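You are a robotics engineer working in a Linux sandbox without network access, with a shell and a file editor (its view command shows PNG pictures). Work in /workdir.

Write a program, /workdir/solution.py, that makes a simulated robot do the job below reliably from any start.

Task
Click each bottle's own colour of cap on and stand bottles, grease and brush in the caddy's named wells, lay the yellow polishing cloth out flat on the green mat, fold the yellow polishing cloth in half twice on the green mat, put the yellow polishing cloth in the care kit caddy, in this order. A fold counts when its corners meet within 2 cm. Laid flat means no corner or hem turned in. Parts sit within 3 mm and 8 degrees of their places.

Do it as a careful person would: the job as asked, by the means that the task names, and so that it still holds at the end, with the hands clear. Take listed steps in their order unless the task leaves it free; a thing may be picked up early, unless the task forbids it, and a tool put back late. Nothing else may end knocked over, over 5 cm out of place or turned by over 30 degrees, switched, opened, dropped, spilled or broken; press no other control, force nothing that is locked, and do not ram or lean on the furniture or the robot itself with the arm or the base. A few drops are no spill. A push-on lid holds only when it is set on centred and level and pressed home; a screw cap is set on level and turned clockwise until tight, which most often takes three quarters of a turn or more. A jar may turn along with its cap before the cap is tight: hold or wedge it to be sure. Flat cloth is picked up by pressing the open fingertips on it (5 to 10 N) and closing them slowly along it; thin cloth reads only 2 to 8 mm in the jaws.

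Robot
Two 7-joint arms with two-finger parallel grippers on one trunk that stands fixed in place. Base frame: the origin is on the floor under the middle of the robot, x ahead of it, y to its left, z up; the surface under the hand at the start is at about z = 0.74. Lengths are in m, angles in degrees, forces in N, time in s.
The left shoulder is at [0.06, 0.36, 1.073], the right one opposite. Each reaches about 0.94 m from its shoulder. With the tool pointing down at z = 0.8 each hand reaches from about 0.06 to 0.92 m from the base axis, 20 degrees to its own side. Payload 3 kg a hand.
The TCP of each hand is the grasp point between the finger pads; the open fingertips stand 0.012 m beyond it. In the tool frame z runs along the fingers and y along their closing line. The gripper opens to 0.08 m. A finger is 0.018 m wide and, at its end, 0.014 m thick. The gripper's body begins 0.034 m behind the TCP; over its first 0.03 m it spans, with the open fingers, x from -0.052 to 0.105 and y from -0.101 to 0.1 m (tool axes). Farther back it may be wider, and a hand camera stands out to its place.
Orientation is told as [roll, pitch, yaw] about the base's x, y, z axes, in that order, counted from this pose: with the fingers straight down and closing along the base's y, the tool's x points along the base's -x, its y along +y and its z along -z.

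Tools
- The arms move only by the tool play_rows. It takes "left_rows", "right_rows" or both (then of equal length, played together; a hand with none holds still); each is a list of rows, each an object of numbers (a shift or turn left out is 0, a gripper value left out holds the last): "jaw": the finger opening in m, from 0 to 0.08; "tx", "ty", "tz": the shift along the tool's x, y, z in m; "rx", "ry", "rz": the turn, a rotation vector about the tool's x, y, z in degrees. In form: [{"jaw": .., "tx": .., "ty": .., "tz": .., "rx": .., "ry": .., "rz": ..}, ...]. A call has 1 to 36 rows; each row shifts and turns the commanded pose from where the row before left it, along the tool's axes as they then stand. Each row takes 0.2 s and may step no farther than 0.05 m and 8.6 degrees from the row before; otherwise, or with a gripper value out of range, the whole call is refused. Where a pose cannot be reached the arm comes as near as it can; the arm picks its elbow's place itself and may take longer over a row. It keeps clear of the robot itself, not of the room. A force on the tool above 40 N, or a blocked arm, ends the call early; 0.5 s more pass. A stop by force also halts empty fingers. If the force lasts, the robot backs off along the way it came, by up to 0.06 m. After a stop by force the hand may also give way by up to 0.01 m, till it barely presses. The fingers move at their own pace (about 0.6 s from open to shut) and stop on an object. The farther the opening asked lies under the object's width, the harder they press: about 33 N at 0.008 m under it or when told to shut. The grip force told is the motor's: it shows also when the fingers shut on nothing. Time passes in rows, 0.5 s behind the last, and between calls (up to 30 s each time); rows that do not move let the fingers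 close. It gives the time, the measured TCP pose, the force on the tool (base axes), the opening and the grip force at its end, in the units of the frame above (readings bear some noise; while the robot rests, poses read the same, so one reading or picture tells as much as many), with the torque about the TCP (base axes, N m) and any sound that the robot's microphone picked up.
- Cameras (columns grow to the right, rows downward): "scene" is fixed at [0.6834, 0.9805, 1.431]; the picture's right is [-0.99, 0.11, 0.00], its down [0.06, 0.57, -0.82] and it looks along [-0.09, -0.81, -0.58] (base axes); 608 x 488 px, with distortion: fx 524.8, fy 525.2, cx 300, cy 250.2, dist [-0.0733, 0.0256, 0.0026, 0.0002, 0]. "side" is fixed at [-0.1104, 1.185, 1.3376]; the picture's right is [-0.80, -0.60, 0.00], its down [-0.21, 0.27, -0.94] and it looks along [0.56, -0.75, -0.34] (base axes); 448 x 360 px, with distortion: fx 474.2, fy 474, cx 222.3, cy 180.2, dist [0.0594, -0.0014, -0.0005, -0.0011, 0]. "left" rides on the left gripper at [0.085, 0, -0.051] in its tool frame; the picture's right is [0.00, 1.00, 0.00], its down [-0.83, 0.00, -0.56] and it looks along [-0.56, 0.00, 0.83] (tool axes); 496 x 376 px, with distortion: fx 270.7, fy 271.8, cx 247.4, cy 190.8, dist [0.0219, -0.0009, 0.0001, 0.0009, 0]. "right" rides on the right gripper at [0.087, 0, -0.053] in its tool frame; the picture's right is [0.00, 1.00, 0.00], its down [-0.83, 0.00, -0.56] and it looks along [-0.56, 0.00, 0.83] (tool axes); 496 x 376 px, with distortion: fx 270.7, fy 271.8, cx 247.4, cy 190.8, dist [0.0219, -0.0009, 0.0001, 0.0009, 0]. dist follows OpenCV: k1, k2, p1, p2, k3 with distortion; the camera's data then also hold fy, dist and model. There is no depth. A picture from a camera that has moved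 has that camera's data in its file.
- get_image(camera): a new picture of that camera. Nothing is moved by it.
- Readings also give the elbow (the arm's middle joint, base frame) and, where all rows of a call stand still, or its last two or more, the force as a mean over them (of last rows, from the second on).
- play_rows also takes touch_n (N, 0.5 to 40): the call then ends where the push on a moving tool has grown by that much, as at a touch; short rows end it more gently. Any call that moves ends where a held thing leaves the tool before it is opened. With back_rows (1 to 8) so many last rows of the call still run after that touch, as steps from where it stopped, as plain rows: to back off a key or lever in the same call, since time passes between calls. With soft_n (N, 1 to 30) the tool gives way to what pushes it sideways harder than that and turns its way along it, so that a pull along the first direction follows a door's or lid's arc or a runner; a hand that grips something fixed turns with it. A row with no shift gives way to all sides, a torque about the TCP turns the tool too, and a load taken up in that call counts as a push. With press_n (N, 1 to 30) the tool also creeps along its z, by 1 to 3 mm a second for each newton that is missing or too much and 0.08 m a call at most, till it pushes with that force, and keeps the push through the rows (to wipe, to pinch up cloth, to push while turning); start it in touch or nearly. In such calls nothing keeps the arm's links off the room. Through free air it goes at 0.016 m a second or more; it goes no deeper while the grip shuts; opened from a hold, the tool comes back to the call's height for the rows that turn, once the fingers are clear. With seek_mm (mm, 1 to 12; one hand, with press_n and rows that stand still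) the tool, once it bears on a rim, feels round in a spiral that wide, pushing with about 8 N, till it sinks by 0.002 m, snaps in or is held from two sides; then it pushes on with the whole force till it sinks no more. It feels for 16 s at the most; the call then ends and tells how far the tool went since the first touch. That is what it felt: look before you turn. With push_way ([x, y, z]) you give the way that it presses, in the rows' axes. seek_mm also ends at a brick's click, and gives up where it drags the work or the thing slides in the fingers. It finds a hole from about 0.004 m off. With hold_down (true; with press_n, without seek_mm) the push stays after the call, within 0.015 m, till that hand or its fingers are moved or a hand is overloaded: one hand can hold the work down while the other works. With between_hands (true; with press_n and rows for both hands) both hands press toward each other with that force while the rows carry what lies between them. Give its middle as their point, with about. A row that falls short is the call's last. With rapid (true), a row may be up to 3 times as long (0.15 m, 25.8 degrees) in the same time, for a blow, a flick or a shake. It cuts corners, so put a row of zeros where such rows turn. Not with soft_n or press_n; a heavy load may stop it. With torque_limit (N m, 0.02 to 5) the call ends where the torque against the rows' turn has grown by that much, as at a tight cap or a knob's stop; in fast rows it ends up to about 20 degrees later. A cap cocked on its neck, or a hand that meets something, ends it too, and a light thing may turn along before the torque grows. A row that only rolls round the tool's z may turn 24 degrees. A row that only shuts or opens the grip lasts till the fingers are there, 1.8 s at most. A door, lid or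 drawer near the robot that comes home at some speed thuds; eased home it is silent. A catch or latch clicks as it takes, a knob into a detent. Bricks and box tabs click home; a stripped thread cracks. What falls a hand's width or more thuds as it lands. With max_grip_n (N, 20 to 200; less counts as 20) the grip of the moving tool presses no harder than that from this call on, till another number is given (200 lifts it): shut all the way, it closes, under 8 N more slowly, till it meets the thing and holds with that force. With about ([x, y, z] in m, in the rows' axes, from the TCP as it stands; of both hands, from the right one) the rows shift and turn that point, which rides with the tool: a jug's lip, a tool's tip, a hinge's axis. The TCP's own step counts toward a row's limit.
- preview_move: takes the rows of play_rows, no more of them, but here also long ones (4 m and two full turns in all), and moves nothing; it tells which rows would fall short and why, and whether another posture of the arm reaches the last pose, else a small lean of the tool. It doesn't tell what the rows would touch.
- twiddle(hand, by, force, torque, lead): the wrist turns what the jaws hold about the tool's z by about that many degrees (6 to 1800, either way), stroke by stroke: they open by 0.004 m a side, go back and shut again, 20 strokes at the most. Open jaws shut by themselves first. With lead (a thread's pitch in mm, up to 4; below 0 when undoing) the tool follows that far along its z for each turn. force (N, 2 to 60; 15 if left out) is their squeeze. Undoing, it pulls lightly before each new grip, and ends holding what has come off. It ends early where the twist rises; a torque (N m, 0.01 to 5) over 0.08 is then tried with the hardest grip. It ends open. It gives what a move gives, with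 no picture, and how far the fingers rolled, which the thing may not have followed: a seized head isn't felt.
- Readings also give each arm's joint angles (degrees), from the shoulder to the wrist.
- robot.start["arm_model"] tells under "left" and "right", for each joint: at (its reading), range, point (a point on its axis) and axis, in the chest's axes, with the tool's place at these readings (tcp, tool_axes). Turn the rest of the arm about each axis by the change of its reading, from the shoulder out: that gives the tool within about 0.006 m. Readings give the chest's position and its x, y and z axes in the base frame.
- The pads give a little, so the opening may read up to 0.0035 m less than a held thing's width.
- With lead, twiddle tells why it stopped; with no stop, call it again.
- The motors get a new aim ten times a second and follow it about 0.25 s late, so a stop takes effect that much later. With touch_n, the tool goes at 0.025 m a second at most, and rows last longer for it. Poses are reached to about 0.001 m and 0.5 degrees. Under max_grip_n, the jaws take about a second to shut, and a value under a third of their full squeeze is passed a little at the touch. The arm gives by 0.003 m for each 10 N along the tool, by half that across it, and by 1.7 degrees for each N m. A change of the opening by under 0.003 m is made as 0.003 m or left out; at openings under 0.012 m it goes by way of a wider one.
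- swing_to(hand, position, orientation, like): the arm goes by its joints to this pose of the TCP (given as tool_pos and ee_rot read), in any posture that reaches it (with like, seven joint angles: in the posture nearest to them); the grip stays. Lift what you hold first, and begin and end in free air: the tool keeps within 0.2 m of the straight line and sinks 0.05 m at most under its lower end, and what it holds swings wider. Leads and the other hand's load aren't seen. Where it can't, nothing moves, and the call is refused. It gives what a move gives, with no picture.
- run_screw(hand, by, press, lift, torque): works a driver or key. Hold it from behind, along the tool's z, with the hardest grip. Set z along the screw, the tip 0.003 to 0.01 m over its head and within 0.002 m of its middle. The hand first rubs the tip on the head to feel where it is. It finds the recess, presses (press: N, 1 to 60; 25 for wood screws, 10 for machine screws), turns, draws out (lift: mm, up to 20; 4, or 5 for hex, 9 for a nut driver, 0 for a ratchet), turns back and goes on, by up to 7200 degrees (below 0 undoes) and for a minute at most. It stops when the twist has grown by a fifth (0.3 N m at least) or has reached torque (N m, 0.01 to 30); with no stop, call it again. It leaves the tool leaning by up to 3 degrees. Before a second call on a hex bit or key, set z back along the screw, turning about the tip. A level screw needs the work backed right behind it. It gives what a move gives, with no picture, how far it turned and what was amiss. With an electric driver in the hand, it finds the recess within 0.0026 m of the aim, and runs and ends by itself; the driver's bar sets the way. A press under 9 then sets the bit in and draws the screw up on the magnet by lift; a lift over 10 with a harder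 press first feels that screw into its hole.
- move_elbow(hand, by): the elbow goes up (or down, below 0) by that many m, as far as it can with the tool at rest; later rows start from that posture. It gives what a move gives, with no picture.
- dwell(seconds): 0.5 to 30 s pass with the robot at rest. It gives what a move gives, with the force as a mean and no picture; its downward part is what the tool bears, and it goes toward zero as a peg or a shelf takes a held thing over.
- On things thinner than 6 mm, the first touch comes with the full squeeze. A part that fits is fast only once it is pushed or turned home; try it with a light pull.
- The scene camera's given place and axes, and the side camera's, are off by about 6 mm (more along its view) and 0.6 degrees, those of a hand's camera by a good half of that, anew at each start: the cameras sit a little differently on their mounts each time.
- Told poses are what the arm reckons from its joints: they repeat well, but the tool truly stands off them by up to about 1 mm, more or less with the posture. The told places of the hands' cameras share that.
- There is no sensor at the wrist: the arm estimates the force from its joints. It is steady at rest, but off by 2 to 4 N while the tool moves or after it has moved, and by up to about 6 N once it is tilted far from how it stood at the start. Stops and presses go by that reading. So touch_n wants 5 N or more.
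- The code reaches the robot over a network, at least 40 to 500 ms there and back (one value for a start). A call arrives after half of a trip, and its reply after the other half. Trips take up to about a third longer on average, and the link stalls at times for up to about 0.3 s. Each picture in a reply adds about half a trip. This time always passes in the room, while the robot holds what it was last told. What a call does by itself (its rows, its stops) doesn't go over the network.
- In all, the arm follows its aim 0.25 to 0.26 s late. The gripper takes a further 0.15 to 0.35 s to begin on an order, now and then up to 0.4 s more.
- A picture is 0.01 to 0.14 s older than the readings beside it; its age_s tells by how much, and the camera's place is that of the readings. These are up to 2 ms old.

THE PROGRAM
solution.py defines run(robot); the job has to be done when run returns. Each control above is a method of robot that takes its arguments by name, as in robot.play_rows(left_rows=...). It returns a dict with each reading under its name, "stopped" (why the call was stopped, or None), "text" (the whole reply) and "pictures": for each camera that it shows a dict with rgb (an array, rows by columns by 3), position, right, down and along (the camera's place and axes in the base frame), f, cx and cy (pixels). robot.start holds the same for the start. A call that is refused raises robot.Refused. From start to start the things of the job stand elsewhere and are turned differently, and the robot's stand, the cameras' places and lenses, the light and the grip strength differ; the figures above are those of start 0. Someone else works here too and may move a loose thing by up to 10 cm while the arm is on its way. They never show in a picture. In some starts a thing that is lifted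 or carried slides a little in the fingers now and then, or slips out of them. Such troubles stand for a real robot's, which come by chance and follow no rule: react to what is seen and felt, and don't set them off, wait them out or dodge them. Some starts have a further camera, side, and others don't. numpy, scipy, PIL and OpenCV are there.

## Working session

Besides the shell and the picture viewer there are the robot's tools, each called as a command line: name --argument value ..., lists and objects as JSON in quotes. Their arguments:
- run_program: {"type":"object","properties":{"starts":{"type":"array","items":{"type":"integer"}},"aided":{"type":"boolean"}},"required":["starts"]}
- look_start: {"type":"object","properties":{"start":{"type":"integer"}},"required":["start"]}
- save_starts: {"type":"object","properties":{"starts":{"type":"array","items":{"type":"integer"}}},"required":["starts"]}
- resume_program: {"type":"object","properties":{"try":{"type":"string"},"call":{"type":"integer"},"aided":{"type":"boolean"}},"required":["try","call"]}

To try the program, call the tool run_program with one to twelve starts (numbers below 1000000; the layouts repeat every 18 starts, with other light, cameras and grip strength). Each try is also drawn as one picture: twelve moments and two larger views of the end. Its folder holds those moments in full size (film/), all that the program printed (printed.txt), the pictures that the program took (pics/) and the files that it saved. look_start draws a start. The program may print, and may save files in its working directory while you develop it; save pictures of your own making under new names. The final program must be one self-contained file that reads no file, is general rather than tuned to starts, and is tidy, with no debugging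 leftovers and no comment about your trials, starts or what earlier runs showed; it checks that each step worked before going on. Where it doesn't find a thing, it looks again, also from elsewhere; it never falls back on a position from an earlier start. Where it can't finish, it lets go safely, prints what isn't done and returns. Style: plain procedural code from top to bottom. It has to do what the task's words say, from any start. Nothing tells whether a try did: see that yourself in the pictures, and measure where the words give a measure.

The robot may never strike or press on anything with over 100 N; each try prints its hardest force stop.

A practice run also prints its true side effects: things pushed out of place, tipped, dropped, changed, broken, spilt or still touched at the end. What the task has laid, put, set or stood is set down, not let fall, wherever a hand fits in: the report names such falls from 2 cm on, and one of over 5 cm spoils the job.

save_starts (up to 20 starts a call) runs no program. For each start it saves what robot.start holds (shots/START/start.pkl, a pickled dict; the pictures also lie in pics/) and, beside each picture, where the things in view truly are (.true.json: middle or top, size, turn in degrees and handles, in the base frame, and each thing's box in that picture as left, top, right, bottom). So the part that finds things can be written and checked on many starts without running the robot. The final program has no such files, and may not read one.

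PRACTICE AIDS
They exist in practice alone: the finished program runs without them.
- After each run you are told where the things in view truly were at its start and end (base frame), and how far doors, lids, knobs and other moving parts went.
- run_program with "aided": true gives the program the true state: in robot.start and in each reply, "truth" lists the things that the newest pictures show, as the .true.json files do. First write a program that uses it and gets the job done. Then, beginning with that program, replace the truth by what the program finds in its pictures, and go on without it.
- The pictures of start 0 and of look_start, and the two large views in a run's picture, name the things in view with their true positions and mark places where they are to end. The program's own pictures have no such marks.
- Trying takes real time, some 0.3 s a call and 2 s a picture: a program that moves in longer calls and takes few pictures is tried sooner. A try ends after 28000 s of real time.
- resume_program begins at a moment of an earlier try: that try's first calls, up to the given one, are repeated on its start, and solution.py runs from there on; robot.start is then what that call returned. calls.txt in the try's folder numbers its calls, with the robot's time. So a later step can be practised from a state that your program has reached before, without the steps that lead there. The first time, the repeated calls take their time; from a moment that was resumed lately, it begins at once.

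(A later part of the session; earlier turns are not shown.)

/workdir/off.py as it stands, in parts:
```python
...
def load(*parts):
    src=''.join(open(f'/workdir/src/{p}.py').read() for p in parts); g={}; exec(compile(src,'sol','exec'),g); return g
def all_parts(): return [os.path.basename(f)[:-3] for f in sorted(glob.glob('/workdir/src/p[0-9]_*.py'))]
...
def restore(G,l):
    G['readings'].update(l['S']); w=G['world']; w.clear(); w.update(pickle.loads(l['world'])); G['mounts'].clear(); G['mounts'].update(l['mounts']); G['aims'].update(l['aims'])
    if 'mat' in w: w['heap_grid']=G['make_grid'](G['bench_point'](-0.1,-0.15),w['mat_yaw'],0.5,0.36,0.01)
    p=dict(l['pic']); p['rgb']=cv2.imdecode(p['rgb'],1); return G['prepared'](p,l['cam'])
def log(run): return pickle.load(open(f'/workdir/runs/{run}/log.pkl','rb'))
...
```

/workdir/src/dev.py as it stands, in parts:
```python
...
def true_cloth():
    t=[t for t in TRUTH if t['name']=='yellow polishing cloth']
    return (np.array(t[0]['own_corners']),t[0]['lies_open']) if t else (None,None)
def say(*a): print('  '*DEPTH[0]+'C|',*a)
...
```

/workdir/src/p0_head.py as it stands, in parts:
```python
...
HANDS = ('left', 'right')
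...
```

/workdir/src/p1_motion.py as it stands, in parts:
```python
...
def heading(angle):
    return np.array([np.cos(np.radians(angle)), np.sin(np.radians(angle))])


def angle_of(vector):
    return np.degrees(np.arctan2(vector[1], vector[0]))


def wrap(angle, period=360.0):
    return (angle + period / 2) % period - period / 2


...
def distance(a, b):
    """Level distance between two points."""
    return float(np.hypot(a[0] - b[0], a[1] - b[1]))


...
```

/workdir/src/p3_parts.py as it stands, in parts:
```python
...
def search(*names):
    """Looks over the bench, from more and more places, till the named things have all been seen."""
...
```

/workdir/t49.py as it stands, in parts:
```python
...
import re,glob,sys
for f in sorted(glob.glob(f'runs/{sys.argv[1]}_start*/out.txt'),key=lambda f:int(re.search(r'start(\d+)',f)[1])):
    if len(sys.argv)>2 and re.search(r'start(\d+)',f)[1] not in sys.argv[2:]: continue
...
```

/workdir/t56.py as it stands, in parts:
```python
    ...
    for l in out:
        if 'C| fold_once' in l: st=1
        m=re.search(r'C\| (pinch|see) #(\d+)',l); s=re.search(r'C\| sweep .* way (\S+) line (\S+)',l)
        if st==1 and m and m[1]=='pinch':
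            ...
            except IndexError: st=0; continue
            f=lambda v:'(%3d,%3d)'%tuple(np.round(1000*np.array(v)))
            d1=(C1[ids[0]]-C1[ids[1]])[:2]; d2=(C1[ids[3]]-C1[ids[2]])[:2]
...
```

```bash
cd /workdir && cat src/p1_motion.py
```

```text
# ---------------------------------------------------------------- geometry

def heading(angle):
    return np.array([np.cos(np.radians(angle)), np.sin(np.radians(angle))])


def angle_of(vector):
    return np.degrees(np.arctan2(vector[1], vector[0]))


def wrap(angle, period=360.0):
    return (angle + period / 2) % period - period / 2


def unit(vector):
    return vector / max(np.linalg.norm(vector), 1e-9)


def distance(a, b):
    """Level distance between two points."""
    return float(np.hypot(a[0] - b[0], a[1] - b[1]))


def at_height(point, z):
    return np.array([point[0], point[1], z])


def make_pose(point, yaw, lean=(0.0, 0.0)):
    return np.array([*point, yaw, *lean], float)


def tilted(point, yaw, tilt):
    """A pose that leans about the fingers' closing line; a tilt above 0 points them away from the camera."""
    return make_pose(point, yaw, tilt * heading(yaw))


def shifted(pose, dx=0.0, dy=0.0, dz=0.0):
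    return pose + [dx, dy, dz, 0, 0, 0]


def tool_axes(pose):
    lean, turn = (cv2.Rodrigues(np.radians(vector))[0] for vector in ([pose[5], -pose[4], 0.0], [0.0, 0.0, pose[3]]))
    return lean @ turn @ FINGERS_DOWN


def measured(hand):
    """The TCP and the tool's axes as they read."""
    turn = Rotation.from_euler('xyz', readings[hand + '_ee_rot'], degrees=True).as_matrix()
    return np.array(readings[hand + '_tool_pos']), turn @ FINGERS_DOWN


def measured_pose(hand):
    """The pose as it reads, with the yaw unwrapped the way the wrist is wound."""
    point, axes = measured(hand)
    lean = unit(axes[:2, 2]) * np.degrees(np.arccos(np.clip(-axes[2, 2], -1, 1)))
    yaw = angle_of(-(tool_axes(make_pose(point, 0, lean)) @ FINGERS_DOWN).T @ axes[:, 0])
    joints = readings[hand + '_joint angles']
    wound = (joints[6] - joints[0] - joints[2]) * (1 if hand == 'left' else -1)
    return make_pose(point, wound + wrap(yaw - wound), lean)


def bench_point(u, v, z=TABLE):
    """Bench axes start at the mat's middle: u runs away from the caddy, v away from the wall."""
    return at_height(world['mat'] + u * heading(world['mat_yaw']) + v * heading(world['mat_yaw'] + 90), z)


def bench_coords(points):
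    axes = np.array([heading(world['mat_yaw']), heading(world['mat_yaw'] + 90)])
    return (np.asarray(points)[..., :2] - world['mat']) @ axes.T


# ---------------------------------------------------------------- what an arm can do

def shoulder(hand):
    return np.array(readings['chest position']) + world['shoulders'][hand]


def bearing(hand, point):
    return angle_of(point[:2] - shoulder(hand)[:2])


def wrist_of(hand, point, axes):
    flange = point - HAND_LENGTH * axes[:, 2]
    arm = unit(flange - shoulder(hand))
    return flange - WRIST_OFFSET * unit(arm - (arm @ axes[:, 2]) * axes[:, 2])


def stretch(hand, pose):
    return np.linalg.norm(wrist_of(hand, pose[:3], tool_axes(pose)) - shoulder(hand))


def can_reach(hand, pose):
    twist = (pose[3] - bearing(hand, pose)) * (1 if hand == 'left' else -1)
    return 0.22 < stretch(hand, pose) <= REACH + 1e-3 and -200 <= twist <= 105


def reaching(hand, point, yaw, lean=(0.0, 0.0)):
    """A pose at a point that leans farther outward, if the reach demands it."""
    for extra in range(47):
        pose = make_pose(point, yaw, lean + extra * heading(bearing(hand, point)))
        if stretch(hand, pose) <= REACH:
            break
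    return pose


def in_reach(hand, point):
    return stretch(hand, make_pose(point, 0, 45 * heading(bearing(hand, point)))) <= REACH


def yaw_choices(hand, point, yaw, period=180):
    """The yaws, a period apart, that the wrist can take at a point."""
    side = 1 if hand == 'left' else -1
    first = bearing(hand, point) + wrap(yaw - bearing(hand, point))
    return [y for y in first + np.arange(-360, 361, period) if -200 <= (y - bearing(hand, point)) * side <= 105]


def hand_boxes(jaw):
    finger = [[[-0.009, 0.009], [jaw / 2, jaw / 2 + 0.014], [-0.01, TIP]],
              [[-0.011, 0.011], [jaw / 2, jaw / 2 + 0.027], [-0.034, -0.01]]]
    twin = [[x, [-y[1], -y[0]], z] for x, y, z in finger]
    return np.concatenate([HAND_BOXES, finger, twin])


def box_corners(pose, boxes):
    corners = np.array([corner for box in boxes for corner in itertools.product(*box)])
    return pose[:3] + corners @ tool_axes(pose).T


def gap_to_points(pose, boxes, points):
    if not len(points):
        return 1.0
    local = ((points - pose[:3]) @ tool_axes(pose))[:, None, :]
    outside = np.maximum(np.maximum(boxes[:, :, 0] - local, local - boxes[:, :, 1]), 0)
    return float(np.linalg.norm(outside, axis=2).min())


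def room_gap(pose, jaw=0.08, points=()):
    """The hand's least distance from the wall, the bench top (its fingers aside) and the points."""
    body = box_corners(pose, HAND_BOXES)
    return min(body[:, 2].min() - MAT_TOP, bench_coords(body)[:, 1].min() - world['wall'] - 0.01,
               gap_to_points(pose, hand_boxes(jaw), points))


def wrist_clears(hand, pose, points):
    """Whether the wrist, which sinks as the hand leans, stays above the points."""
    offsets = points - wrist_of(hand, pose[:3], tool_axes(pose))
    return not ((np.hypot(offsets[:, 0], offsets[:, 1]) < 0.15) & (offsets[:, 2] > -0.066)).any()


def poses_at(hand, point, yaws, jaw, points, tilts=(0,), under=(), lean=(0.0, 0.0)):
    """The ways to have the TCP at a point, come from above, each as its cost and its pose."""
    tall, points = points[points[:, 2] > TABLE + 0.07], points[np.linalg.norm(points[:, :2] - point[:2], axis=1) < 0.17]
    options = []
    for tilt, wanted in itertools.product(tilts, yaws):
        for yaw in yaw_choices(hand, point, wanted, 360):
            pose = tilted(point + [0, 0, 1e-4 * abs(tilt)], yaw, tilt) + [0, 0, 0, 0, *lean]
            if can_reach(hand, pose) and can_reach(hand, shifted(pose, dz=0.12)) and gap_to_points(pose, HAND_BOXES, under) > 0.002:
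                gap = room_gap(pose, jaw, points)
                if gap > 0.003 and wrist_clears(hand, pose, tall) and unhindered(hand, pose) and unhindered(hand, shifted(pose, dz=0.12)):
                    cost = (abs(yaw - bearing(hand, point)) + 0.3 * abs(yaw - aims[hand][3])) / 120 + abs(tilt) / 10
                    options.append((cost + 150 * max(0.02 - gap, 0), pose))
    return options


def cheapest(options):
    """Of some tuples that begin with a cost, the one that costs least; None if there is none."""
    return min((option for option in options if option and np.isfinite(option[0])), key=lambda option: option[0], default=None)


def arm_spheres(hand, pose):
    """The arm as it stands, or elbow up in another pose, with the room that the robot keeps round it: rows of x, y, z and radius."""
    axes, start = tool_axes(pose), shoulder(hand)
    wrist = wrist_of(hand, pose[:3], axes)
    span = min(np.linalg.norm(wrist - start), UPPER_ARM + FOREARM - 1e-3)
    along = unit(wrist - start)
    ahead = (span ** 2 + UPPER_ARM ** 2 - FOREARM ** 2) / (2 * span)
    elbow = start + along * ahead + unit([0, 0, 1] - along * along[2]) * np.sqrt(max(UPPER_ARM ** 2 - ahead ** 2, 0))
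    if np.array_equal(pose, aims[hand]):
        elbow = np.array(readings[hand + '_elbow'])
    spheres = [[*p, 0.085] for p in np.linspace(start, elbow, 4)] + [[*p, 0.085] for p in np.linspace(elbow, wrist, 7)]
    for x, y, z, radius in ((0, 0, -0.26, 0.075), (0, 0, -0.2, 0.075), (0, 0, -0.135, 0.06), (0, -0.07, -0.07, 0.042),
                            (0, 0, -0.07, 0.052), (0, 0.07, -0.07, 0.042), (0.088, 0, -0.06, 0.028), (0, 0, -0.01, 0.03)):
        spheres.append([*(pose[:3] + axes @ [x, y, z]), radius])
    return np.array(spheres)


def arms_gap(poses):
    a, b = (arm_spheres(hand, poses[hand]) for hand in HANDS)
    return float((np.linalg.norm(a[:, None, :3] - b[:, :3], axis=2) - a[:, 3:] - b[:, 3]).min())


# ---------------------------------------------------------------- moving

def call(control, **arguments):
    try:
        reply = getattr(robot, control)(**arguments)
    except robot.Refused as refusal:
        raise Trouble(f'{control} was refused: {refusal}')
    readings.update({name: value for name, value in reply.items() if name != 'pictures'})
    world['snaps'] += 'snap' in reply['text']
    return reply


def rows_through(hand, poses):
    point, axes = measured(hand)
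    rows = []
    for pose in poses:
        next_axes = tool_axes(pose)
        step = [*(axes.T @ (pose[:3] - point)), *Rotation.from_matrix(axes.T @ next_axes).as_rotvec(degrees=True)]
        rows.append(dict(zip(('tx', 'ty', 'tz', 'rx', 'ry', 'rz'), map(float, step))))
        point, axes = pose[:3], next_axes
    return rows


def miss(hand, pose):
    """How far the hand stands from a pose, a degree counting as 2 mm."""
    point, axes = measured(hand)
    turn = Rotation.from_matrix(axes.T @ tool_axes(pose)).magnitude()
    return np.linalg.norm(point - pose[:3]) + 0.002 * np.degrees(turn)


def move_hands(paths, step=0.04, turn=7.0, jaw=None, rest=0, **options):
    """Moves one or both hands through their waypoints. Tells whether a touch that was asked for ended it."""
    now = {hand: aims[hand] if miss(hand, aims[hand]) < 0.003 else measured_pose(hand) for hand in paths}
    poses = {hand: [] for hand in paths}
    for waypoints in zip(*paths.values()):
        legs = [goal - now[hand] for hand, goal in zip(paths, waypoints)]
        count = max(max(np.linalg.norm(leg[:3]) / step, (abs(leg[3]) + np.linalg.norm(leg[4:])) / turn) for leg in legs)
        count = max(1, int(np.ceil(count - 1e-6)))
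        for hand, goal in zip(paths, waypoints):
            poses[hand] += list(np.linspace(now[hand], goal, count + 1)[1:])
            now[hand] = goal
    for hand in paths:
        poses[hand] += [now[hand]] * rest
    while any(poses.values()):
        rows = {hand + '_rows': rows_through(hand, poses[hand][:36]) for hand in paths}
        for hand in paths:
            if jaw is not None:
                rows[hand + '_rows'][0]['jaw'] = float(jaw)
            aims[hand], poses[hand] = poses[hand][:36][-1], poses[hand][36:]
        stopped = call('play_rows', **rows, **options)['stopped']
        short = astray(paths) and ('touch_n' not in options or 'out of reach' in readings['text'])
        if short and not stopped and 'out of reach' not in readings['text']:
            stopped = call('play_rows', **{hand + '_rows': rows_through(hand, [aims[hand]]) for hand in paths})['stopped']
            short = astray(paths)
        if stopped or astray(paths):
            aims.update({hand: measured_pose(hand) for hand in paths})
        if stopped and 'as much as was asked' in stopped:
            return True
        if stopped or short:
            raise Trouble(stopped or 'an arm fell short')
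    return False


def astray(hands):
    return any(miss(hand, aims[hand]) > 0.012 for hand in hands)


def move(hand, *waypoints, **options):
    return move_hands({hand: waypoints}, **options)


def set_jaws(hands, jaw, **options):
    """Opens or shuts the fingers where the hands stand."""
    stopped = call('play_rows', **{hand + '_rows': [{'jaw': float(jaw)}, {}] for hand in hands}, **options)['stopped']
    if stopped and jaw == 0:
        aims.update({hand: measured_pose(hand) for hand in hands})
        raise Trouble(stopped)


def width(hand):
    return readings[hand + '_width']


def lifted(hand, pose, z):
    """The same pose, no lower than z, leaning more if the reach demands it."""
    return reaching(hand, at_height(pose, max(pose[2], z)), pose[3], pose[4:])


def path_gap(hand, waypoints):
    """How near a hand's arm comes to the other one on its way through some poses."""
    path = np.concatenate([np.linspace(a, b, 6)[1:] for a, b in zip([aims[hand]] + waypoints, waypoints)])
    return min(arms_gap({hand: pose, OTHER[hand]: aims[OTHER[hand]]}) for pose in path)


def unhindered(hand, pose, room=0.012):
    """Whether a pose is clear of the other arm, if that one holds the cloth and so can't make way."""
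    return OTHER[hand] not in world['pinched'] or arms_gap({hand: pose, OTHER[hand]: aims[OTHER[hand]]}) > room


def make_way(hand, waypoints):
    if OTHER[hand] not in world['pinched'] and path_gap(hand, waypoints) < 0.05:
        park(OTHER[hand], [aims[hand]] + waypoints)


def travel(hand, goal, z=TRAVEL_Z, **options):
    """Up, across above everything on the bench and round the other arm, and down to the goal."""
    if aims[hand][2] > TRAVEL_Z - 0.05:
        raise_elbow(hand)
    legs = [lifted(hand, aims[hand], z), lifted(hand, goal, z), goal]
    if distance(aims[hand], goal) < 0.02 and abs(aims[hand][3] - goal[3]) < 10:
        legs = [goal]
    make_way(hand, legs)
    if len(legs) > 1 and path_gap(hand, legs) < 0.02:
        middle = (legs[0] + legs[1]) / 2
        bends = [shifted(middle, *(aside * unit((middle - aims[OTHER[hand]])[:2]))) for aside in (0.0, 0.06, 0.12, 0.2, 0.3)]
        routes = [[legs[0], lifted(hand, bend, z), *legs[1:]] for bend in bends if in_reach(hand, bend[:3])]
        legs = max(routes or [legs], key=lambda route: min(path_gap(hand, route), 0.03))
    starts = [aims[hand]] + legs
    move(hand, *([leg for leg, start in zip(legs, starts) if np.abs(leg - start).max() > 1e-4] or [goal]), **options)


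def park(hand, others):
    """Takes a hand back near its shoulder, clear of the wall and of the poses that the other hand is to take."""
    options = []
    for angle, span in itertools.product(range(-75, 76, 15), (0.3, 0.38, 0.5)):
        pose = make_pose(at_height(shoulder(hand)[:2] + span * heading(angle), TABLE + 0.36), angle)
        gap = min(arms_gap({hand: pose, OTHER[hand]: other}) for other in others)
        options.append((min(gap, 0.22) - 5 * max(0.07 - room_gap(pose), 0) - 0.03 * distance(pose, aims[hand]) - 2e-4 * abs(angle), pose))
    goal = max(options, key=lambda option: option[0])[1]
    if miss(hand, goal) > 0.02:
        move(hand, lifted(hand, aims[hand], TRAVEL_Z + 0.05), goal)
        raise_elbow(hand)


def raise_elbow(hand, drift=45):
    """Undoes the sideways drift of the elbow that turns of the wrist bring about."""
    if abs(readings[hand + '_joint angles'][2]) > drift:
        call('move_elbow', hand=hand, by=0.3)
```

```bash
cd /workdir && cat > t62.py <<'EOF'
# fold 1: pinch offset from the true hem middles against the outcome
from off import *
import sys,re
G=load(*all_parts()); globals().update(G)
def tc(l):
    t=[t for t in l['truth'] or [] if t['name']=='yellow polishing cloth']; return np.array(t[0]['own_corners']) if t else None
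for R in sys.argv[1:]:
  for d in sorted(glob.glob(f'runs/{R}_start*')):
    run=d[5:]; L=log(run); restore(G,L[-1]); out=open(d+'/out.txt').read().split('\n'); st=0; last=None
    for l in out:
        m=re.search(r'C\| (pinch|see) #(\d+)',l); s=re.search(r'C\| sweep .* way (\S+) line (\S+) (.*) gap',l)
        if 'C| fold_once' in l: st=1; k0=last; l0=lastl
        if st==1 and m and m[1]=='pinch':
            k=int(m[2]); A=L[k]['aims']; C=tc(L[k0]); x=(A['right']-A['left'])[:2]; side=np.sign(x[0]*(C[:,1]-A['left'][1])-x[1]*(C[:,0]-A['left'][0])); st=2; wd=l.split('#')[1][3:]
        elif st==2 and s:
            sg=np.sign(wrap(float(s[1])-float(s[2]))); Y=side==sg; st=3; grips=s[3]
            n=heading(angle_of(x)+90)*sg; offs=[]; lens=[]
            for h in HANDS:
                near=np.argsort(np.linalg.norm(C[:,:2]-A[h][:2],axis=1))[:2]
                offs.append((A[h][:2]-C[near,:2].mean(0))@n); lens.append(distance(*C[near]))
        elif st==3 and m and m[1]=='see':
            k=int(m[2]); C1=tc(L[k]); w=pickle.loads(L[k]['world']); st=0
            if w['spines']:
                b=heading(w['spines'][0]); t=heading(w['spines'][0]+90); near=[np.argsort(np.linalg.norm(C[:,:2]-A[h][:2],axis=1))[:2] for h in HANDS]
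                res=[]
                for pair in near:
                    up,lo=pair if Y[pair[0]] else pair[::-1]
                    dd=(C1[up]-C1[lo])[:2]; res.append('(%3d,%3d)'%(round(1000*dd@t),round(1000*dd@b)))
                print(run[:3]+run[9:],k0,'off %3d %3d'%tuple(np.round(1000*np.array(offs))),'len %d %d'%tuple(1000*np.array(lens)),wd.replace('  ',' '),grips,'->',*res,re.search(r'\d+x\d+',l)[0],'|',' '.join(re.findall(r'c\d:(\S+)',l0)))
        if m and m[1]=='see': last=int(m[2]); lastl=l
EOF
python3 t62.py 069 070 071 072 2>&1 | cut -c1-220
```

```text
06918 54 off   3   4 len 264 271 l w2.4 r w2.4  L[0 6] R[180  24] -> (  0,  1) ( -1, 13) 281x144 | 2/1/1 3/1/1 3/9/18 4/10/13
06918 89 off   4   5 len 268 263 l w2.4 r w2.4  L[0 6] R[180  24] -> (  1,  4) ( -6,  4) 280x144 | 6/4/1 4/10/14 4/11/19 3/3/1
06924 47 off   5   4 len 266 266 l w3.0 r w3.0  L[0 0] R[180  18] -> (  2,  1) (  1,  5) 282x144 | 5/2/1 3/3/1 3/9/15 1/11/13
06927 67 off   3   2 len 266 271 l w2.5 r w2.5  L[0 0] R[180  24] -> (  3,  1) ( -2,  5) 281x143 | 5/4/1 2/6/13 2/6/11 5/4/1
07018 58 off   3   3 len 274 268 l w2.4 r w2.4  L[0 0] R[180  24] -> (  3,  6) ( -4,  4) 282x143 | 7/5/1 3/7/11 6/7/5 3/2/3
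07019 50 off  -1   2 len 275 266 l w2.6 r w2.6  L[0 0] R[180  24] -> (  0,  3) ( -4,  2) 282x145 | 5/6/1 4/11/15 3/1/1 5/5/1
07019 85 off   1   1 len 265 262 l w2.6 r w2.6  L[0 6] R[180  24] -> ( -6,-14) ( -6, 16) 284x141 | 7/6/1 6/6/1 3/7/15 3/5/11
07020 90 off   5   2 len 256 270 l w2.3 r w2.3  L[0 6] R[180  24] -> (  5, -1) (  1,  9) 282x143 | 6/5/1 4/5/11 7/16/17 6/5/1
07021 60 off   2   0 len 274 274 l w2.3 r w2.5  L[0 0] R[180  24] -> (  1,  5) (  5,  8) 282x144 | 4/3/1 7/8/3 2/2/3 3/2/1
07021 95 off   3  -1 len 273 268 l w2.5 r w2.5  L[0 0] R[180  24] -> (  6,  6) (  1,  6) 281x144 | 5/5/2 5/5/2 1/2/1 5/3/1
07022 65 off   0   4 len 272 264 l w2.4 r w2.4  L[0 0] R[180  18] -> (  5,  2) (  1,  8) 281x145 | 6/4/7 7/15/17 3/6/4 5/4/1
07023 52 off   1   1 len 272 269 l w2.6 r w2.6  L[0 0] R[180  18] -> (  6,  1) (  4,  9) 281x145 | 4/3/1 6/3/5 2/4/9 4/5/1
07023 88 off   4   1 len 262 267 l w2.6 r w2.6  L[0 0] R[180  18] -> ( -2,  4) ( -8, 16) 284x145 | 5/5/1 5/4/2 4/3/1 3/11/17
07024 44 off   3  -1 len 274 270 l w2.7 r w2.7  L[0 0] R[180  18] -> (  2,  4) (  1,  3) 280x146 | 6/6/1 5/7/1 3/2/1 7/3/1
07024 85 off   6   2 len 258 273 l w2.7 r w2.3  L[0 0] R[180  18] -> (  1,  2) ( -4,  8) 283x144 | 3/1/1 5/7/8 3/6/7 6/15/16
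07027 89 off   5   4 len 260 267 l w2.5 r w2.5  L[0 0] R[180  24] -> ( 10,  1) (  4,  6) 280x143 | 4/3/3 6/13/18 4/5/16 7/6/1
07028 79 off   4   1 len 268 273 l w2.7 r w2.7  L[0 0] R[180  18] -> ( -1,  1) (  0,  6) 281x144 | 4/4/3 5/5/7 4/13/15 2/2/1
07031 55 off   4   4 len 262 259 l w2.4 r w2.4  L[0 0] R[180   0] -> ( -2,  6) (  1,  2) 283x145 | 6/13/15 2/3/1 3/3/3 6/13/14
07111 47 off   6   0 len 257 275 l w2.5 r w2.4  L[0 6] R[180  24] -> (  8, -1) (  4,  6) 281x146 | 6/3/1 6/4/1 7/15/16 5/4/1
07112 48 off   3  -4 len 271 260 l w2.5 r w2.5  L[0 6] R[180  18] -> (  4,  5) ( -6,-11) 281x144 | 6/15/22 1/1/2 2/6/11 4/4/1
07113 53 off  -2   0 len 264 276 l w2.4 r w2.4  L[0 0] R[180   0] -> (  5, -5) (  5, -1) 283x142 | 6/9/14 3/3/0 0/4/1 5/5/1
07114 69 off   1   3 len 273 270 l w2.5 r w2.5  L[0 0] R[180  18] -> ( -6,  3) ( -5,  4) 283x145 | 2/0/1 1/1/8 6/6/1 4/4/2
07115 50 off   1   3 len 271 268 l w2.4 r w2.4  L[0 6] R[180  24] -> ( -1,  8) (  3,  3) 281x144 | 3/2/4 3/8/12 3/8/6 5/4/1
07116 58 off   4   1 len 266 271 l w2.4 r w2.4  L[0 0] R[180  24] -> (  3,  0) ( -1, -1) 280x144 | 2/2/9 7/7/1 3/7/3 2/4/11
07241 43 off  -1  -7 len 271 272 l w2.5 r w2.5  L[0 0] R[180  18] -> ( 14,-13) ( 17,-23) 290x149 | 5/4/1 4/9/10 0/4/10 6/6/1
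07241 76 off   2  -1 len 270 267 l w2.5 r w2.5  L[0 0] R[180  18] -> ( -1,  1) ( -5,  2) 283x144 | 6/7/2 7/5/1 4/7/9 5/15/13
07242 75 off  -2   0 len 273 276 l w2.5 r w2.4  L[0 0] R[180  18] -> (  2, -2) (  2,  9) 282x144 | 2/3/3 6/9/3 4/2/3 6/4/1
07244 43 off  -4  -4 len 269 271 l w2.6 r w2.2  L[0 6] R[180  18] -> (  0,-13) ( -1,-16) 284x145 | 4/7/15 6/6/1 0/2/8 5/6/3
07244 61 off  -2  -5 len 274 275 l w2.6 r w2.4  L[0 0] R[180  24] -> ( 16,  3) ( 13,-20) 291x148 | 3/1/1 4/6/9 1/6/1 2/3/7
07245 50 off   2  -3 len 270 272 l w2.5 r w2.5  L[0 0] R[180  24] -> ( 10,  3) (  4,  4) 283x144 | 5/4/8 0/3/7 5/7/11 5/4/1
07246 47 off   3   2 len 275 265 l w2.4 r w2.4  L[0 0] R[180  18] -> ( -4,  4) ( -4,  3) 280x146 | 4/1/3 0/8/16 6/8/1 4/3/1
07246 67 off   4  -1 len 272 274 l w2.4 r w2.4  L[0 0] R[180  18] -> ( 11,  6) (  8, -3) 286x144 | 5/2/1 1/3/8 1/7/10 5/3/1
07247 50 off  -3  -2 len 266 274 l w2.5 r w2.5  L[0 6] R[180  24] -> ( -4, -8) ( -6, 11) 282x143 | 7/3/1 1/1/2 0/4/6 6/6/5
07248 48 off  -1  -3 len 275 270 l w2.6 r w2.6  L[0 0] R[180  24] -> (  3,  4) ( -1, -1) 280x143 | 4/3/1 0/2/11 5/5/2 5/4/1
07249 56 off  -1   4 len 267 262 l w2.5 r w2.5  L[0 0] R[180   0] -> (  3,  1) ( 30, 28) 284x144 | 6/3/1 6/6/1 5/17/19 0/3/7
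07253 48 off  -3  -4 len 275 268 l w2.5 r w2.5  L[0 0] R[180  18] -> (  3,  7) (  3,  1) 282x146 | 7/6/8 2/1/1 2/2/3 3/2/4
```

```bash
cd /workdir && cut -c1-230 runs/072_start43/out.txt | tail -42; ls runs/072_start43; cat src/dev.py | head -60
```

```text
  note_things (dict) -> (caddy,wash,oil,grease) t 228.5 #34
  note_things (dict) -> (oil,wash) t 231.2 #35
stand_in_well (grease) t 231.2 #35
  pick (right,grease) t 231.2 #35
    note_things (dict,grease) -> () t 239.0 #36
    search (grease) t 239.0 #36
      note_things (dict) -> (caddy,wash,oil,grease) t 246.1 #37
    note_things (dict,grease) -> () t 253.5 #38
    search (grease) t 253.5 #38
      note_things (dict) -> (caddy,wash,oil,grease) t 260.7 #39
    note_things (dict,grease) -> () t 267.8 #40
    search (grease) t 267.8 #40
      note_things (dict) -> (caddy,wash,oil,grease) t 275.7 #41
    note_things (dict,grease) -> () t 283.6 #42
    search (grease) t 283.6 #42
      note_things (dict) -> (caddy,wash,oil,grease) t 290.7 #43
A step went wrong: the grease is not where it was seen.
recover () t 290.7 #43
search (caddy,oil,wash,grease) t 290.7 #43
  note_things (dict) -> (caddy,wash,oil,grease) t 292.8 #44
  note_things (dict) -> (oil,wash) t 295.8 #45
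stand_in_well (grease) t 295.8 #45
  pick (right,grease) t 295.8 #45
    note_things (dict,grease) -> () t 303.5 #46
    search (grease) t 303.5 #46
      note_things (dict) -> (caddy,wash,oil,grease) t 309.9 #47
    note_things (dict,grease) -> () t 316.5 #48
    search (grease) t 316.5 #48
      note_things (dict) -> (caddy,wash,oil,grease) t 322.9 #49
    note_things (dict,grease) -> () t 329.4 #50
    search (grease) t 329.4 #50
      note_things (dict) -> (caddy,wash,oil,grease) t 336.6 #51
    note_things (dict,grease) -> () t 343.1 #52
    search (grease) t 343.1 #52
      note_things (dict) -> (caddy,oil,grease) t 350.4 #53
A step went wrong: the grease is not where it was seen.
recover () t 350.4 #53
recover () t 350.4 #53
Gave up, as the same step went wrong too often. Not done: stand the grease in its well; stand the wash in its well; stand the oil in its well; lay the cloth flat and fold it; fold the cloth again; put the cloth in the caddy.
{'left': array([ 1.12108552,  3.99985736, -9.33024659,  0.30449302,  0.05225282,
        0.01724075]), 'right': array([ 0.02651242,  1.99501793,  3.48954528, -0.12866755,  0.28029658,
        0.25322928])}
calls.pkl
calls.txt
film
film.png
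log.pkl
out.txt
pics
printed.txt
solution.py


# ---- development only
import sys, pickle, time, traceback, functools
LOG=[]; CALLS=[]; TRUTH=[]; DEPTH=[0]
_call=call
def call(control, **a):
    r=_call(control, **a)
    if r.get('truth'): TRUTH[:]=r['truth']
    if control=='get_image':
        p=dict(r['pictures'][a['camera']]); p['rgb']=cv2.imencode('.png',p['rgb'])[1]
        LOG.append(dict(cam=a['camera'],pic=p,truth=r.get('truth'),S={k:v for k,v in readings.items() if k not in('pictures','text','truth')},
                        world=pickle.dumps({k:v for k,v in world.items() if k!='heap_grid'}),mounts=dict(mounts),aims=dict(aims),by=[f.name for f in traceback.extract_stack()[-7:-2]]))
    else:
        CALLS.append(dict(control=control,a={k:(v if not k.endswith('_rows') else len(v)) for k,v in a.items()},S={k:v for k,v in readings.items() if k not in('pictures','truth','arm_model')},aims=dict(aims),by=[f.name for f in traceback.extract_stack()[-7:-1]],n=len(LOG)))
        extra=[l[:150] for l in r['text'].split('\n') if not l.startswith(('stops so far','hardest press','left_','right_','chest','t:','left joints','right joints')) and 'as much as was asked' not in l]
        if extra: print('  '*DEPTH[0]+'!',r['t'],extra)
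    return r
def short(x):
    if isinstance(x,np.ndarray): return str(np.round(x,4).tolist()) if x.size<13 else 'arr'
    if isinstance(x,dict): return ('cloth(%.4f,%s,%s)'%(x['area'],x['whole'],[(np.round(bench_coords(c['at']),3).tolist(),round(c['quality'],2)) for c in x['corners']]) if 'outline' in x else 'corner(%s,%.2f)'%(np.round(bench_coords(x['at']),3).tolist(),x['quality']) if 'quality' in x else '{'+','.join(f'{k}:{short(v)}' for k,v in x.items())+'}' if len(x)<8 else 'dict')
    if isinstance(x,(tuple,list,set)): return '('+','.join(short(v) for v in list(x)[:8])+')'
    if isinstance(x,(float,np.floating)): return '%.4f'%x
    return 'fn' if callable(x) else str(x)
def traced(name):
    f=globals()[name]
    def g(*a,**k):
        print('  '*DEPTH[0]+name,short(a),'t',readings.get('t'),'#%d'%len(LOG)); DEPTH[0]+=1
        try: r=f(*a,**k)
        finally: DEPTH[0]-=1
        if r is not None: print('  '*DEPTH[0]+' ->',short(r))
        return r
    globals()[name]=g
def traced1(name):
    f=globals()[name]
    def g(*a,**k):
        r=f(*a,**k); print('  '*DEPTH[0]+name,short(a),'->',short(r),'t',readings.get('t'),'#%d'%len(LOG)); return r
    globals()[name]=g
def traced0(name):
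    f=globals()[name]
    def g(*a,**k):
        print('  '*DEPTH[0]+'C|',name); DEPTH[0]+=1
        try: return f(*a,**k)
        finally: DEPTH[0]-=1
    globals()[name]=g
for n in 'search calibrate pick shift set_down click_cap stand_in_well into_well recover'.split(): traced(n)
for n in 'lower note_things'.split(): traced1(n)
for n in 'lay_by_corner take_head smooth_corner lay_by_side fold_once fold_twice stow_cloth even_layers'.split(): traced0(n)
def bc(p): return np.round([*bench_coords(p),p[2]-MAT_TOP],3).tolist()
def true_cloth():
    t=[t for t in TRUTH if t['name']=='yellow polishing cloth']
    return (np.array(t[0]['own_corners']),t[0]['lies_open']) if t else (None,None)
def say(*a): print('  '*DEPTH[0]+'C|',*a)
_see=see_cloth
def see_cloth(*a):
    cl=_see(*a); C,o=true_cloth()
    if readings['t']>TMAX: raise SystemError('time')
    if C is not None:
        ids=lambda p:min((round(distance(p,c)*1000),k) for k,c in enumerate(C))
        r=rectangle(cl['outline']); T=np.array([t['at'] for t in box_tips(cl)]); g=[round(1000*float(np.linalg.norm(a-b))) for a,b in itertools.combinations(C,2)]
```

```bash
cd /workdir && sed -n '1,/^def on_bench/p' src/p2_vision.py
```

```text
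# ---------------------------------------------------------------- pictures

def prepared(picture, camera):
    """A picture with its camera's pose as arrays, its colour maps, and the pixels that no finger hides."""
    view = {'camera': camera, 'rgb': balanced(picture['rgb'].astype(np.float32)),
            'told': (np.array(picture['position']), np.array([picture[name] for name in ('right', 'down', 'along')])),
            'lens': np.array([[picture['f'], 0, picture['cx']], [0, picture.get('fy', picture['f']), picture['cy']], [0, 0, 1]]),
            'dist': np.array(picture.get('dist', np.zeros(5)), float)}
    view = mounted(view, mounts.get(camera, np.zeros(6)))
    view.update(colour_maps(view['rgb']), free=np.ones(view['rgb'].shape[:2], np.float32))
    if camera in HANDS:
        pose = measured_pose(camera)
        for box in hand_boxes(width(camera))[len(HAND_BOXES):]:
            view = hiding(view, box_corners(pose, [box]))
    return view


def hiding(view, points, margin=4):
    """The view without the patch that some points span."""
    free, hull = view['free'].copy(), cv2.convexHull(project(view, points).astype(np.int32))
    cv2.polylines(cv2.fillConvexPoly(free, hull, 0.0), [hull], True, 0.0, 2 * margin)
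    return {**view, 'free': free}


def mounted(view, mount):
    """The view with its camera shifted (mm) and turned (degrees) in its own axes."""
    point, axes = view['told']
    turn = Rotation.from_rotvec(mount[3:], degrees=True).as_matrix()
    return {**view, 'at': point + mount[:3] @ axes / 1000, 'axes': turn.T @ axes}


def look(camera):
    return prepared(call('get_image', camera=camera)['pictures'][camera], camera)


def ramp(value, low, high):
    return np.clip((value - low) / (high - low), 0, 1).astype(np.float32)


def balanced(rgb):
    """The picture without the colour cast that its grey things show."""
    pixels = rgb[::4, ::4].reshape(-1, 3)
    top = pixels.max(axis=1)
    grey = (top > 50) & (top < 240) & (pixels.min(axis=1) > 0.68 * top) & (pixels @ [-0.5, 1, -0.5] < 0.07 * top)
    if grey.sum() < 200:
        return rgb
    cast = np.median(pixels[grey] / pixels[grey].mean(axis=1, keepdims=True), axis=0)
    glare = ramp(rgb.min(axis=2, keepdims=True), 225, 250)
    return rgb / (cast + glare * (cast.min() - cast))


def colour_maps(rgb):
    """For each colour of the job, how surely each pixel has it (0 to 1)."""
    r, g, b = cv2.GaussianBlur(rgb, (0, 0), 0.7).transpose(2, 0, 1)
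    top, low = np.maximum(np.maximum(r, g), b) + 10, np.minimum(np.minimum(r, g), b)
    redness = (r - g) / np.maximum(r - b, 1)
    warm = ramp((r - b) / top, 0.25, 0.45)
    greenness = g - (r + b) / 2
    greenish = ramp(greenness / top, 0.07, 0.13) * ramp((g - np.maximum(r, b)) / top, 0.0, 0.06)
    of_mat = greenness[(greenish > 0.9) & (greenness < 0.22 * top)]
    glaring = ramp(greenness / (np.percentile(of_mat, 80) if len(of_mat) > 3000 else 20), 1.25, 1.55)
    return {'blue': ramp((b - np.maximum(r, 0.9 * g)) / np.minimum(top, 150), 0.14, 0.32), 'mat': greenish,
            'green': greenish * np.maximum(ramp(greenness / top, 0.235, 0.3), glaring),
            'yellow': warm * ramp(redness, 0.46, 0.41) * ramp((g - b) / top, 0.22, 0.32),
            'wood': warm * ramp(redness, 0.36, 0.41) * ramp(redness, 0.64, 0.58),
            'orange': warm * ramp(redness, 0.58, 0.64),
            'grey': ramp((top - 10 - low) / top, 0.3, 0.2), 'light': np.log(low + 10),
            'cream': np.log(low + 10) + 1.5 * np.clip(np.log((r + 10) / (b + 10)), -0.1, 0.1)}


def project(view, points):
    local = (np.asarray(points, float) - view['at']) @ view['axes'].T
    x, y = np.moveaxis(local[..., :2] / np.maximum(local[..., 2:], 1e-3), -1, 0)
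    k1, k2, p1, p2, k3 = view['dist']
    r2 = np.minimum(x * x + y * y, 4.0)
    gain = 1 + k1 * r2 + k2 * r2 ** 2 + k3 * r2 ** 3
    bent = np.stack([x * gain + 2 * p1 * x * y + p2 * (r2 + 2 * x * x), y * gain + p1 * (r2 + 2 * y * y) + 2 * p2 * x * y], -1)
    return np.clip(bent * np.diag(view['lens'])[:2] + view['lens'][:2, 2], -2000, 2000)


def on_level(view, pixels, z):
    """Where the rays through some pixels meet the level z."""
    flat = cv2.undistortPoints(np.asarray(pixels, float).reshape(-1, 1, 2), view['lens'], view['dist']).reshape(-1, 2)
    rays = np.column_stack([flat, np.ones(len(flat))]) @ view['axes']
    return view['at'][:2] + rays[:, :2] * (np.reshape(z, (-1, 1)) - view['at'][2]) / np.minimum(rays[:, 2:], -1e-3)


def make_grid(middle, yaw, half_length, half_width, cell):
    """Level points in rows and columns; the columns advance along the yaw."""
    along, across = (np.arange(-round(half / cell), round(half / cell) + 1) * cell for half in (half_length, half_width))
    return middle[:2] + along[None, :, None] * heading(yaw) + across[:, None, None] * heading(yaw + 90)


def grid_points(grid, cells):
    return grid[0, 0] + np.asarray(cells, float) @ np.array([grid[0, 1] - grid[0, 0], grid[1, 0] - grid[0, 0]])


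def grid_cells(grid, points):
    return (points - grid[0, 0]) @ np.linalg.inv(np.array([grid[0, 1] - grid[0, 0], grid[1, 0] - grid[0, 0]]))


def from_above(view, grid, z, *names):
    """The named maps of a view as they would look from straight above, if all lay on the level z."""
    pixels = project(view, np.dstack([grid, np.full(grid.shape[:2], z)])).astype(np.float32)
    return [cv2.remap(view[name], pixels, None, cv2.INTER_LINEAR) for name in names]


def disc(radius):
    return cv2.getStructuringElement(cv2.MORPH_ELLIPSE, (2 * radius + 1, 2 * radius + 1))


def blobs(mask, least=1):
    """The connected patches of a mask, largest first, each as its cells (column, row)."""
    count, labels, stats, _ = cv2.connectedComponentsWithStats(mask.astype(np.uint8))
    order = [k for k in 1 + np.argsort(-stats[1:count, cv2.CC_STAT_AREA]) if stats[k, cv2.CC_STAT_AREA] >= least]
    return [np.argwhere(labels == k)[:, ::-1] for k in order[:40]]


def rectangle(points):
    """Middle, yaw of the long side, length and breadth of the least rectangle round some points."""
    middle, (a, b), yaw = cv2.minAreaRect((points * 1000).astype(np.float32))
    return np.array(middle) / 1000, yaw if a >= b else yaw + 90, max(a, b) / 1000, min(a, b) / 1000


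# ---------------------------------------------------------------- finding the mat, the wall and the caddy

def find_mat(views):
    """The mat's middle and the yaw of its long side, pointing away from the robot; None if it isn't seen."""
    grid = make_grid(np.array([0.65, 0.0]), 0, 0.6, 1.0, 0.004)
    best = None
    for view in views:
        green = cv2.morphologyEx((from_above(view, grid, MAT_TOP, 'mat')[0] > 0.5).astype(np.uint8), cv2.MORPH_OPEN, disc(7))
        for cells in blobs(green, 3000)[:1]:
            middle, yaw, length, breadth = rectangle(grid_points(grid, cells))
            error = abs(length - MAT_SIZE[0]) + abs(breadth - MAT_SIZE[1]) + (0 if view['camera'] in HANDS else 0.015)
            yaw = angle_of(middle) + wrap(yaw - angle_of(middle), 180)
            if error < 0.12 and (best is None or error < best[0]):
                best = error, middle + (MAT_SIZE[0] - length) / 2 * heading(yaw), yaw
    return best and best[1:]


def find_wall(views):
    """The v of the bench's back edge: the first long step in brightness behind the mat."""
    grid = make_grid(bench_point(-0.1, -0.55), world['mat_yaw'], 0.4, 0.2, 0.004)
    edges = []
    for view in views:
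        light, free, grey = from_above(view, grid, TABLE, 'light', 'free', 'grey')
        clear = cv2.erode((free * grey > 0.5).astype(np.uint8), disc(3)) > 0
        steps = np.where(clear, cv2.Sobel(cv2.GaussianBlur(light, (0, 0), 1.5), -1, 0, 1) / 8, np.nan)
        profile = np.array([abs(np.nanmedian(row)) if np.isfinite(row).sum() > 30 else 0.0 for row in steps])
        strong = np.flatnonzero(profile > max(0.012, 0.5 * profile.max()))
        if len(strong):
            edges.append(bench_coords(grid[strong[-1], 0])[1] - 0.005)
    return float(np.median(edges)) if edges else None


def find_words(view, middle, reach):
    """White words on a dark ground near a point: for each its pixel, its place and its length."""
    grid = make_grid(middle, 0, reach, reach, 0.0006)
    light, free, grey = from_above(view, grid, CADDY_TOP, 'light', 'free', 'grey')
    ground = cv2.morphologyEx(cv2.GaussianBlur(light, (0, 0), 1.0), cv2.MORPH_OPEN, disc(12))
    shine = np.clip(np.exp(light - ground) - 1.2, 0, None) * (grey > 0.3)
    letters = (shine > np.maximum(0.3, 0.3 * cv2.dilate(shine, disc(8)))).astype(np.uint8)
    inside = cv2.erode((free > 0.5).astype(np.uint8), disc(4))
    words = []
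    for cells in blobs(cv2.morphologyEx(letters, cv2.MORPH_CLOSE, disc(4)), 300):
        place, yaw, length, breadth = rectangle(grid_points(grid, cells))
        if 0.018 < length < 0.07 and 0.005 < breadth < 0.018 and inside[cells[:, 1], cells[:, 0]].all():
            place = grid_points(grid, cells.mean(axis=0))
            words.append({'pixel': project(view, at_height(place, CADDY_TOP)), 'yaw': yaw, 'length': length, 'breadth': breadth})
    return words


def caddy_points(caddy, local):
    """Points of the caddy (u along its row of wells, v toward its tray) in the base frame."""
    return caddy[:2] + np.asarray(local)[..., :2] @ np.array([heading(caddy[2]), heading(caddy[2] + 90)])


def find_caddy(view, near, reach=0.25):
    """The caddy's x, y and yaw from its labels, with the pairs (label, pixel) behind them; or None."""
    words = find_words(view, near, reach)
    pairs = [(k, word, on_level(view, word['pixel'], label[2])[0]) for word in words for k, label in enumerate(LABELS)
             if abs(word['length'] - label[3]) < 0.003 and abs(word['breadth'] - label[4]) < 0.003]
    best = None
    for (k1, word1, at1), (k2, word2, at2) in itertools.combinations(pairs, 2):
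        if k1 == k2 or abs(distance(at1, at2) - distance(LABELS[k1], LABELS[k2])) > 0.004:
            continue
        yaw = angle_of(at2 - at1) - angle_of(LABELS[k2] - LABELS[k1])
        caddy = np.array([*(at1 - caddy_points([0, 0, yaw], LABELS[k1])), yaw])
        agree = [(k, word, at) for k, word, at in pairs
                 if distance(at, caddy_points(caddy, LABELS[k])) < 0.005 and abs(wrap(word['yaw'] - yaw, 180)) < 12]
        score = len(agree) - 50 * sum(abs(word['length'] - LABELS[k, 3]) for k, word, _ in agree)
        if 'caddy' in world:
            score += (abs(wrap(yaw - world['caddy'][2])) < 40) * (0.9 if distance(caddy, world['caddy']) < 0.015 else 0.3)
        if score > 2.4 and (best is None or score > best[0]):
            best = score, caddy, agree
    if best is None:
        return None
    _, caddy, agree = best
    labels, places = LABELS[[k for k, _, _ in agree]], np.array([at for _, _, at in agree])
    caddy = least_squares(lambda guess: 1000 * (caddy_points(guess, labels) - places).ravel(), caddy, loss='soft_l1').x
    return caddy, [(k, word['pixel']) for k, word, _ in agree]


def fit_mount(sightings, caddy):
    """How a hand's camera sits on its mount, from several views of the labels; also the mean miss in mm."""
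    def misses(unknown):
        found = [1000 * (on_level(mounted(view, unknown[:6]), [pixel for _, pixel in seen], LABELS[[k for k, _ in seen], 2])
                         - caddy_points(unknown[6:] * [0.001, 0.001, 1], LABELS[[k for k, _ in seen]])).ravel()
                 for view, seen in sightings]
        return np.concatenate(found + [0.3 * unknown[:6] / [3, 3, 3, 0.35, 0.35, 0.35]])
    fit = least_squares(misses, np.concatenate([np.zeros(6), caddy * [1000, 1000, 1]]), loss='soft_l1', f_scale=0.4)
    return fit.x[:6], np.abs(fit.fun[:-6]).mean()


# ---------------------------------------------------------------- finding the parts

def outline(name, section, yaw):
    """Points round a stretch of a part, given as pairs of height and radius, about the middle of its foot."""
    if name == 'brush':
        flat = np.array([[a, b] for a in np.linspace(-0.03, 0.03, 7) for b in (-0.01, 0.01)]) @ np.array([heading(yaw), heading(yaw + 90)])
        return np.array([[*point, z] for z, _ in section for point in flat])
    return np.array([[*(radius * heading(angle)), z] for z, radius in section for angle in range(0, 360, 15)])


def stencil(view, grid, level, name, foot, yaw):
    """Weights that add up to 1 where the part's colour should show and to -1 on a band round the part."""
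    canvas = np.zeros(grid.shape[:2], np.uint8)
    for coloured, section in sections(name):
        rays = foot + outline(name, section, yaw) - view['at']
        cells = grid_cells(grid, view['at'][:2] + rays[:, :2] * (level - view['at'][2]) / rays[:, 2:])
        cv2.fillConvexPoly(canvas, cv2.convexHull(np.round(cells * 16).astype(np.int32)), 2 if coloured else 1, shift=4)
    band = (cv2.dilate(canvas, disc(round(0.004 / distance(grid[0, 0], grid[0, 1])))) > 0) & (canvas == 0)
    return ((canvas == 2) / max((canvas == 2).sum(), 1) - band / max(band.sum(), 1)).astype(np.float32)


def sections(name):
    """A part's stretches from the foot up, each with whether it bears the part's colour."""
    part = PARTS[name]
    if world['capped'].get(name):
        return part['sections'] + [(True, [(part['seat'], CAP_RADIUS), (part['seat'] + CAP_HEIGHT, CAP_RADIUS)])]
    return part['sections']


def skin(name, foot, yaw):
    """Points all over a part."""
    profile = np.array([level for _, section in sections(name) for level in section])
    heights = np.linspace(0, profile[-1, 0], 12)
    return foot + outline(name, np.column_stack([heights, np.interp(heights, *profile[np.argsort(profile[:, 0])].T)]), yaw)


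def part_height(name):
    return sections(name)[-1][1][-1][0]


def fit_lid(view, foot, reach, cell):
    """Seeks the grease tub's pale round lid by its edge. Gives how well it fits (0 to 1), the foot and a yaw."""
    radius, level = grip_width('grease') / 2, foot[2] + part_height('grease')
    grid = make_grid(foot, 0, reach + radius + 0.004, reach + radius + 0.004, cell)
    cream, free, grey = from_above(view, grid, level, 'cream', 'free', 'grey')
    blur = max(0.8 * cell, (view['at'][2] - level) / view['lens'][0, 0])
    slopes = np.array(np.gradient(cv2.GaussianBlur(cream, (0, 0), blur / cell), cell))[::-1]
    slopes *= cv2.erode(free, disc(1 + round(2 * blur / cell))) / np.hypot(np.linalg.norm(slopes, axis=0), 0.02 / blur)
    offsets = make_grid(np.zeros(2), 0, radius + 0.004, radius + 0.004, cell).transpose(2, 0, 1)
    spans = np.linalg.norm(offsets, axis=0) + 1e-9
    ring, inside = np.exp(-0.5 * ((spans - radius) / blur) ** 2), spans < radius - 0.002
    scores = sum(cv2.matchTemplate(slope.astype(np.float32), (-offset / spans * ring / ring.sum()).astype(np.float32), cv2.TM_CCORR)
                 for slope, offset in zip(slopes, offsets))
    scores *= ramp(cv2.matchTemplate(grey, (inside / inside.sum()).astype(np.float32), cv2.TM_CCORR), 0.4, 0.7)
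    near_best = np.clip(scores - scores.max() + 0.03, 0, None)
    row, column = (np.average(index, weights=near_best) - size // 2 for index, size in zip(np.indices(scores.shape), scores.shape))
    return float(scores.max()), foot + [column * cell, row * cell, 0], 0.0


def fit_part(view, name, foot, yaw=0.0, reach=0.008, cell=0.0005):
    """Slides a part's stencil over a view. Gives how well it fits at best (0 to 1), the foot and the yaw."""
    if name == 'grease':
        return fit_lid(view, foot, reach, cell)
    level = foot[2] + 0.8 * part_height(name)
    slant = distance(foot, view['at']) / max(view['at'][2] - foot[2] - part_height(name), 0.03)
    half = 0.045 + part_height(name) * min(slant, 1.5)
    yaws = yaw + np.arange(-6.0, 6.1, 1.0) if name == 'brush' else [0.0]
    for _ in range(2):
        grid = make_grid(foot, 0, half + reach, half + reach, cell)
        colour, free = from_above(view, grid, level, PARTS[name]['colour'], 'free')
        margin = round(reach / cell)
        inner = grid[margin:-margin, margin:-margin]
        scores = np.array([cv2.matchTemplate(colour * free, stencil(view, inner, level, name, foot, turn), cv2.TM_CCORR)
                           for turn in yaws])
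        near_best = np.clip(scores - scores.max() + 0.01, 0, None)
        turn, row, column = (np.average(index, weights=near_best) for index in np.indices(scores.shape))
        foot, yaw = foot + [(column - margin) * cell, (row - margin) * cell, 0], float(np.interp(turn, range(len(yaws)), yaws))
        reach, yaws = 4 * cell, yaw + np.arange(-2.0, 2.1, 0.5) if name == 'brush' else [0.0]
    return float(scores.max()), foot, yaw


def view_middle(view):
    """The point of the bench in the middle of what a hand's camera sees past the fingers."""
    return on_level(view, [[view['lens'][0, 2], 0.35 * len(view['free'])]], TABLE)[0]


def find_part(view, name):
    """The best fit of a part in a view; None if it isn't there."""
    if name == 'grease':
        guesses = [fit_lid(view, at_height(view_middle(view), TABLE), 0.33, 0.002)[1:]]
    else:
        mask = cv2.morphologyEx((view[PARTS[name]['colour']] * view['free'] > 0.5).astype(np.uint8), cv2.MORPH_OPEN, disc(1))
        level = TABLE + 0.8 * PARTS[name].get('seat', part_height(name))
        boxes = [rectangle(on_level(view, pixels, level)) for pixels in blobs(mask, 25)]
        guesses = [(middle, yaw) for middle, yaw, length, _ in boxes if length < 0.13]
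    fits = [fit_part(view, name, at_height(middle, floor_at(middle)), yaw, 0.02, 0.001) for middle, yaw in guesses if on_bench(middle)]
    fits = [fit_part(view, name, at_height(foot, floor_at(foot)), yaw, 0.003) for score, foot, yaw in fits if score > 0.4]
    best = max(fits, key=lambda fit: fit[0], default=None)
    if best and name == 'grease':
        expected = name in world['parts'] and distance(best[1], world['parts'][name][0]) < 0.015
        return best if best[0] > (0.72 if expected else 0.82) else None
    return best if best and best[0] > 0.55 else None


def on_bench(point, beyond=0.05):
```

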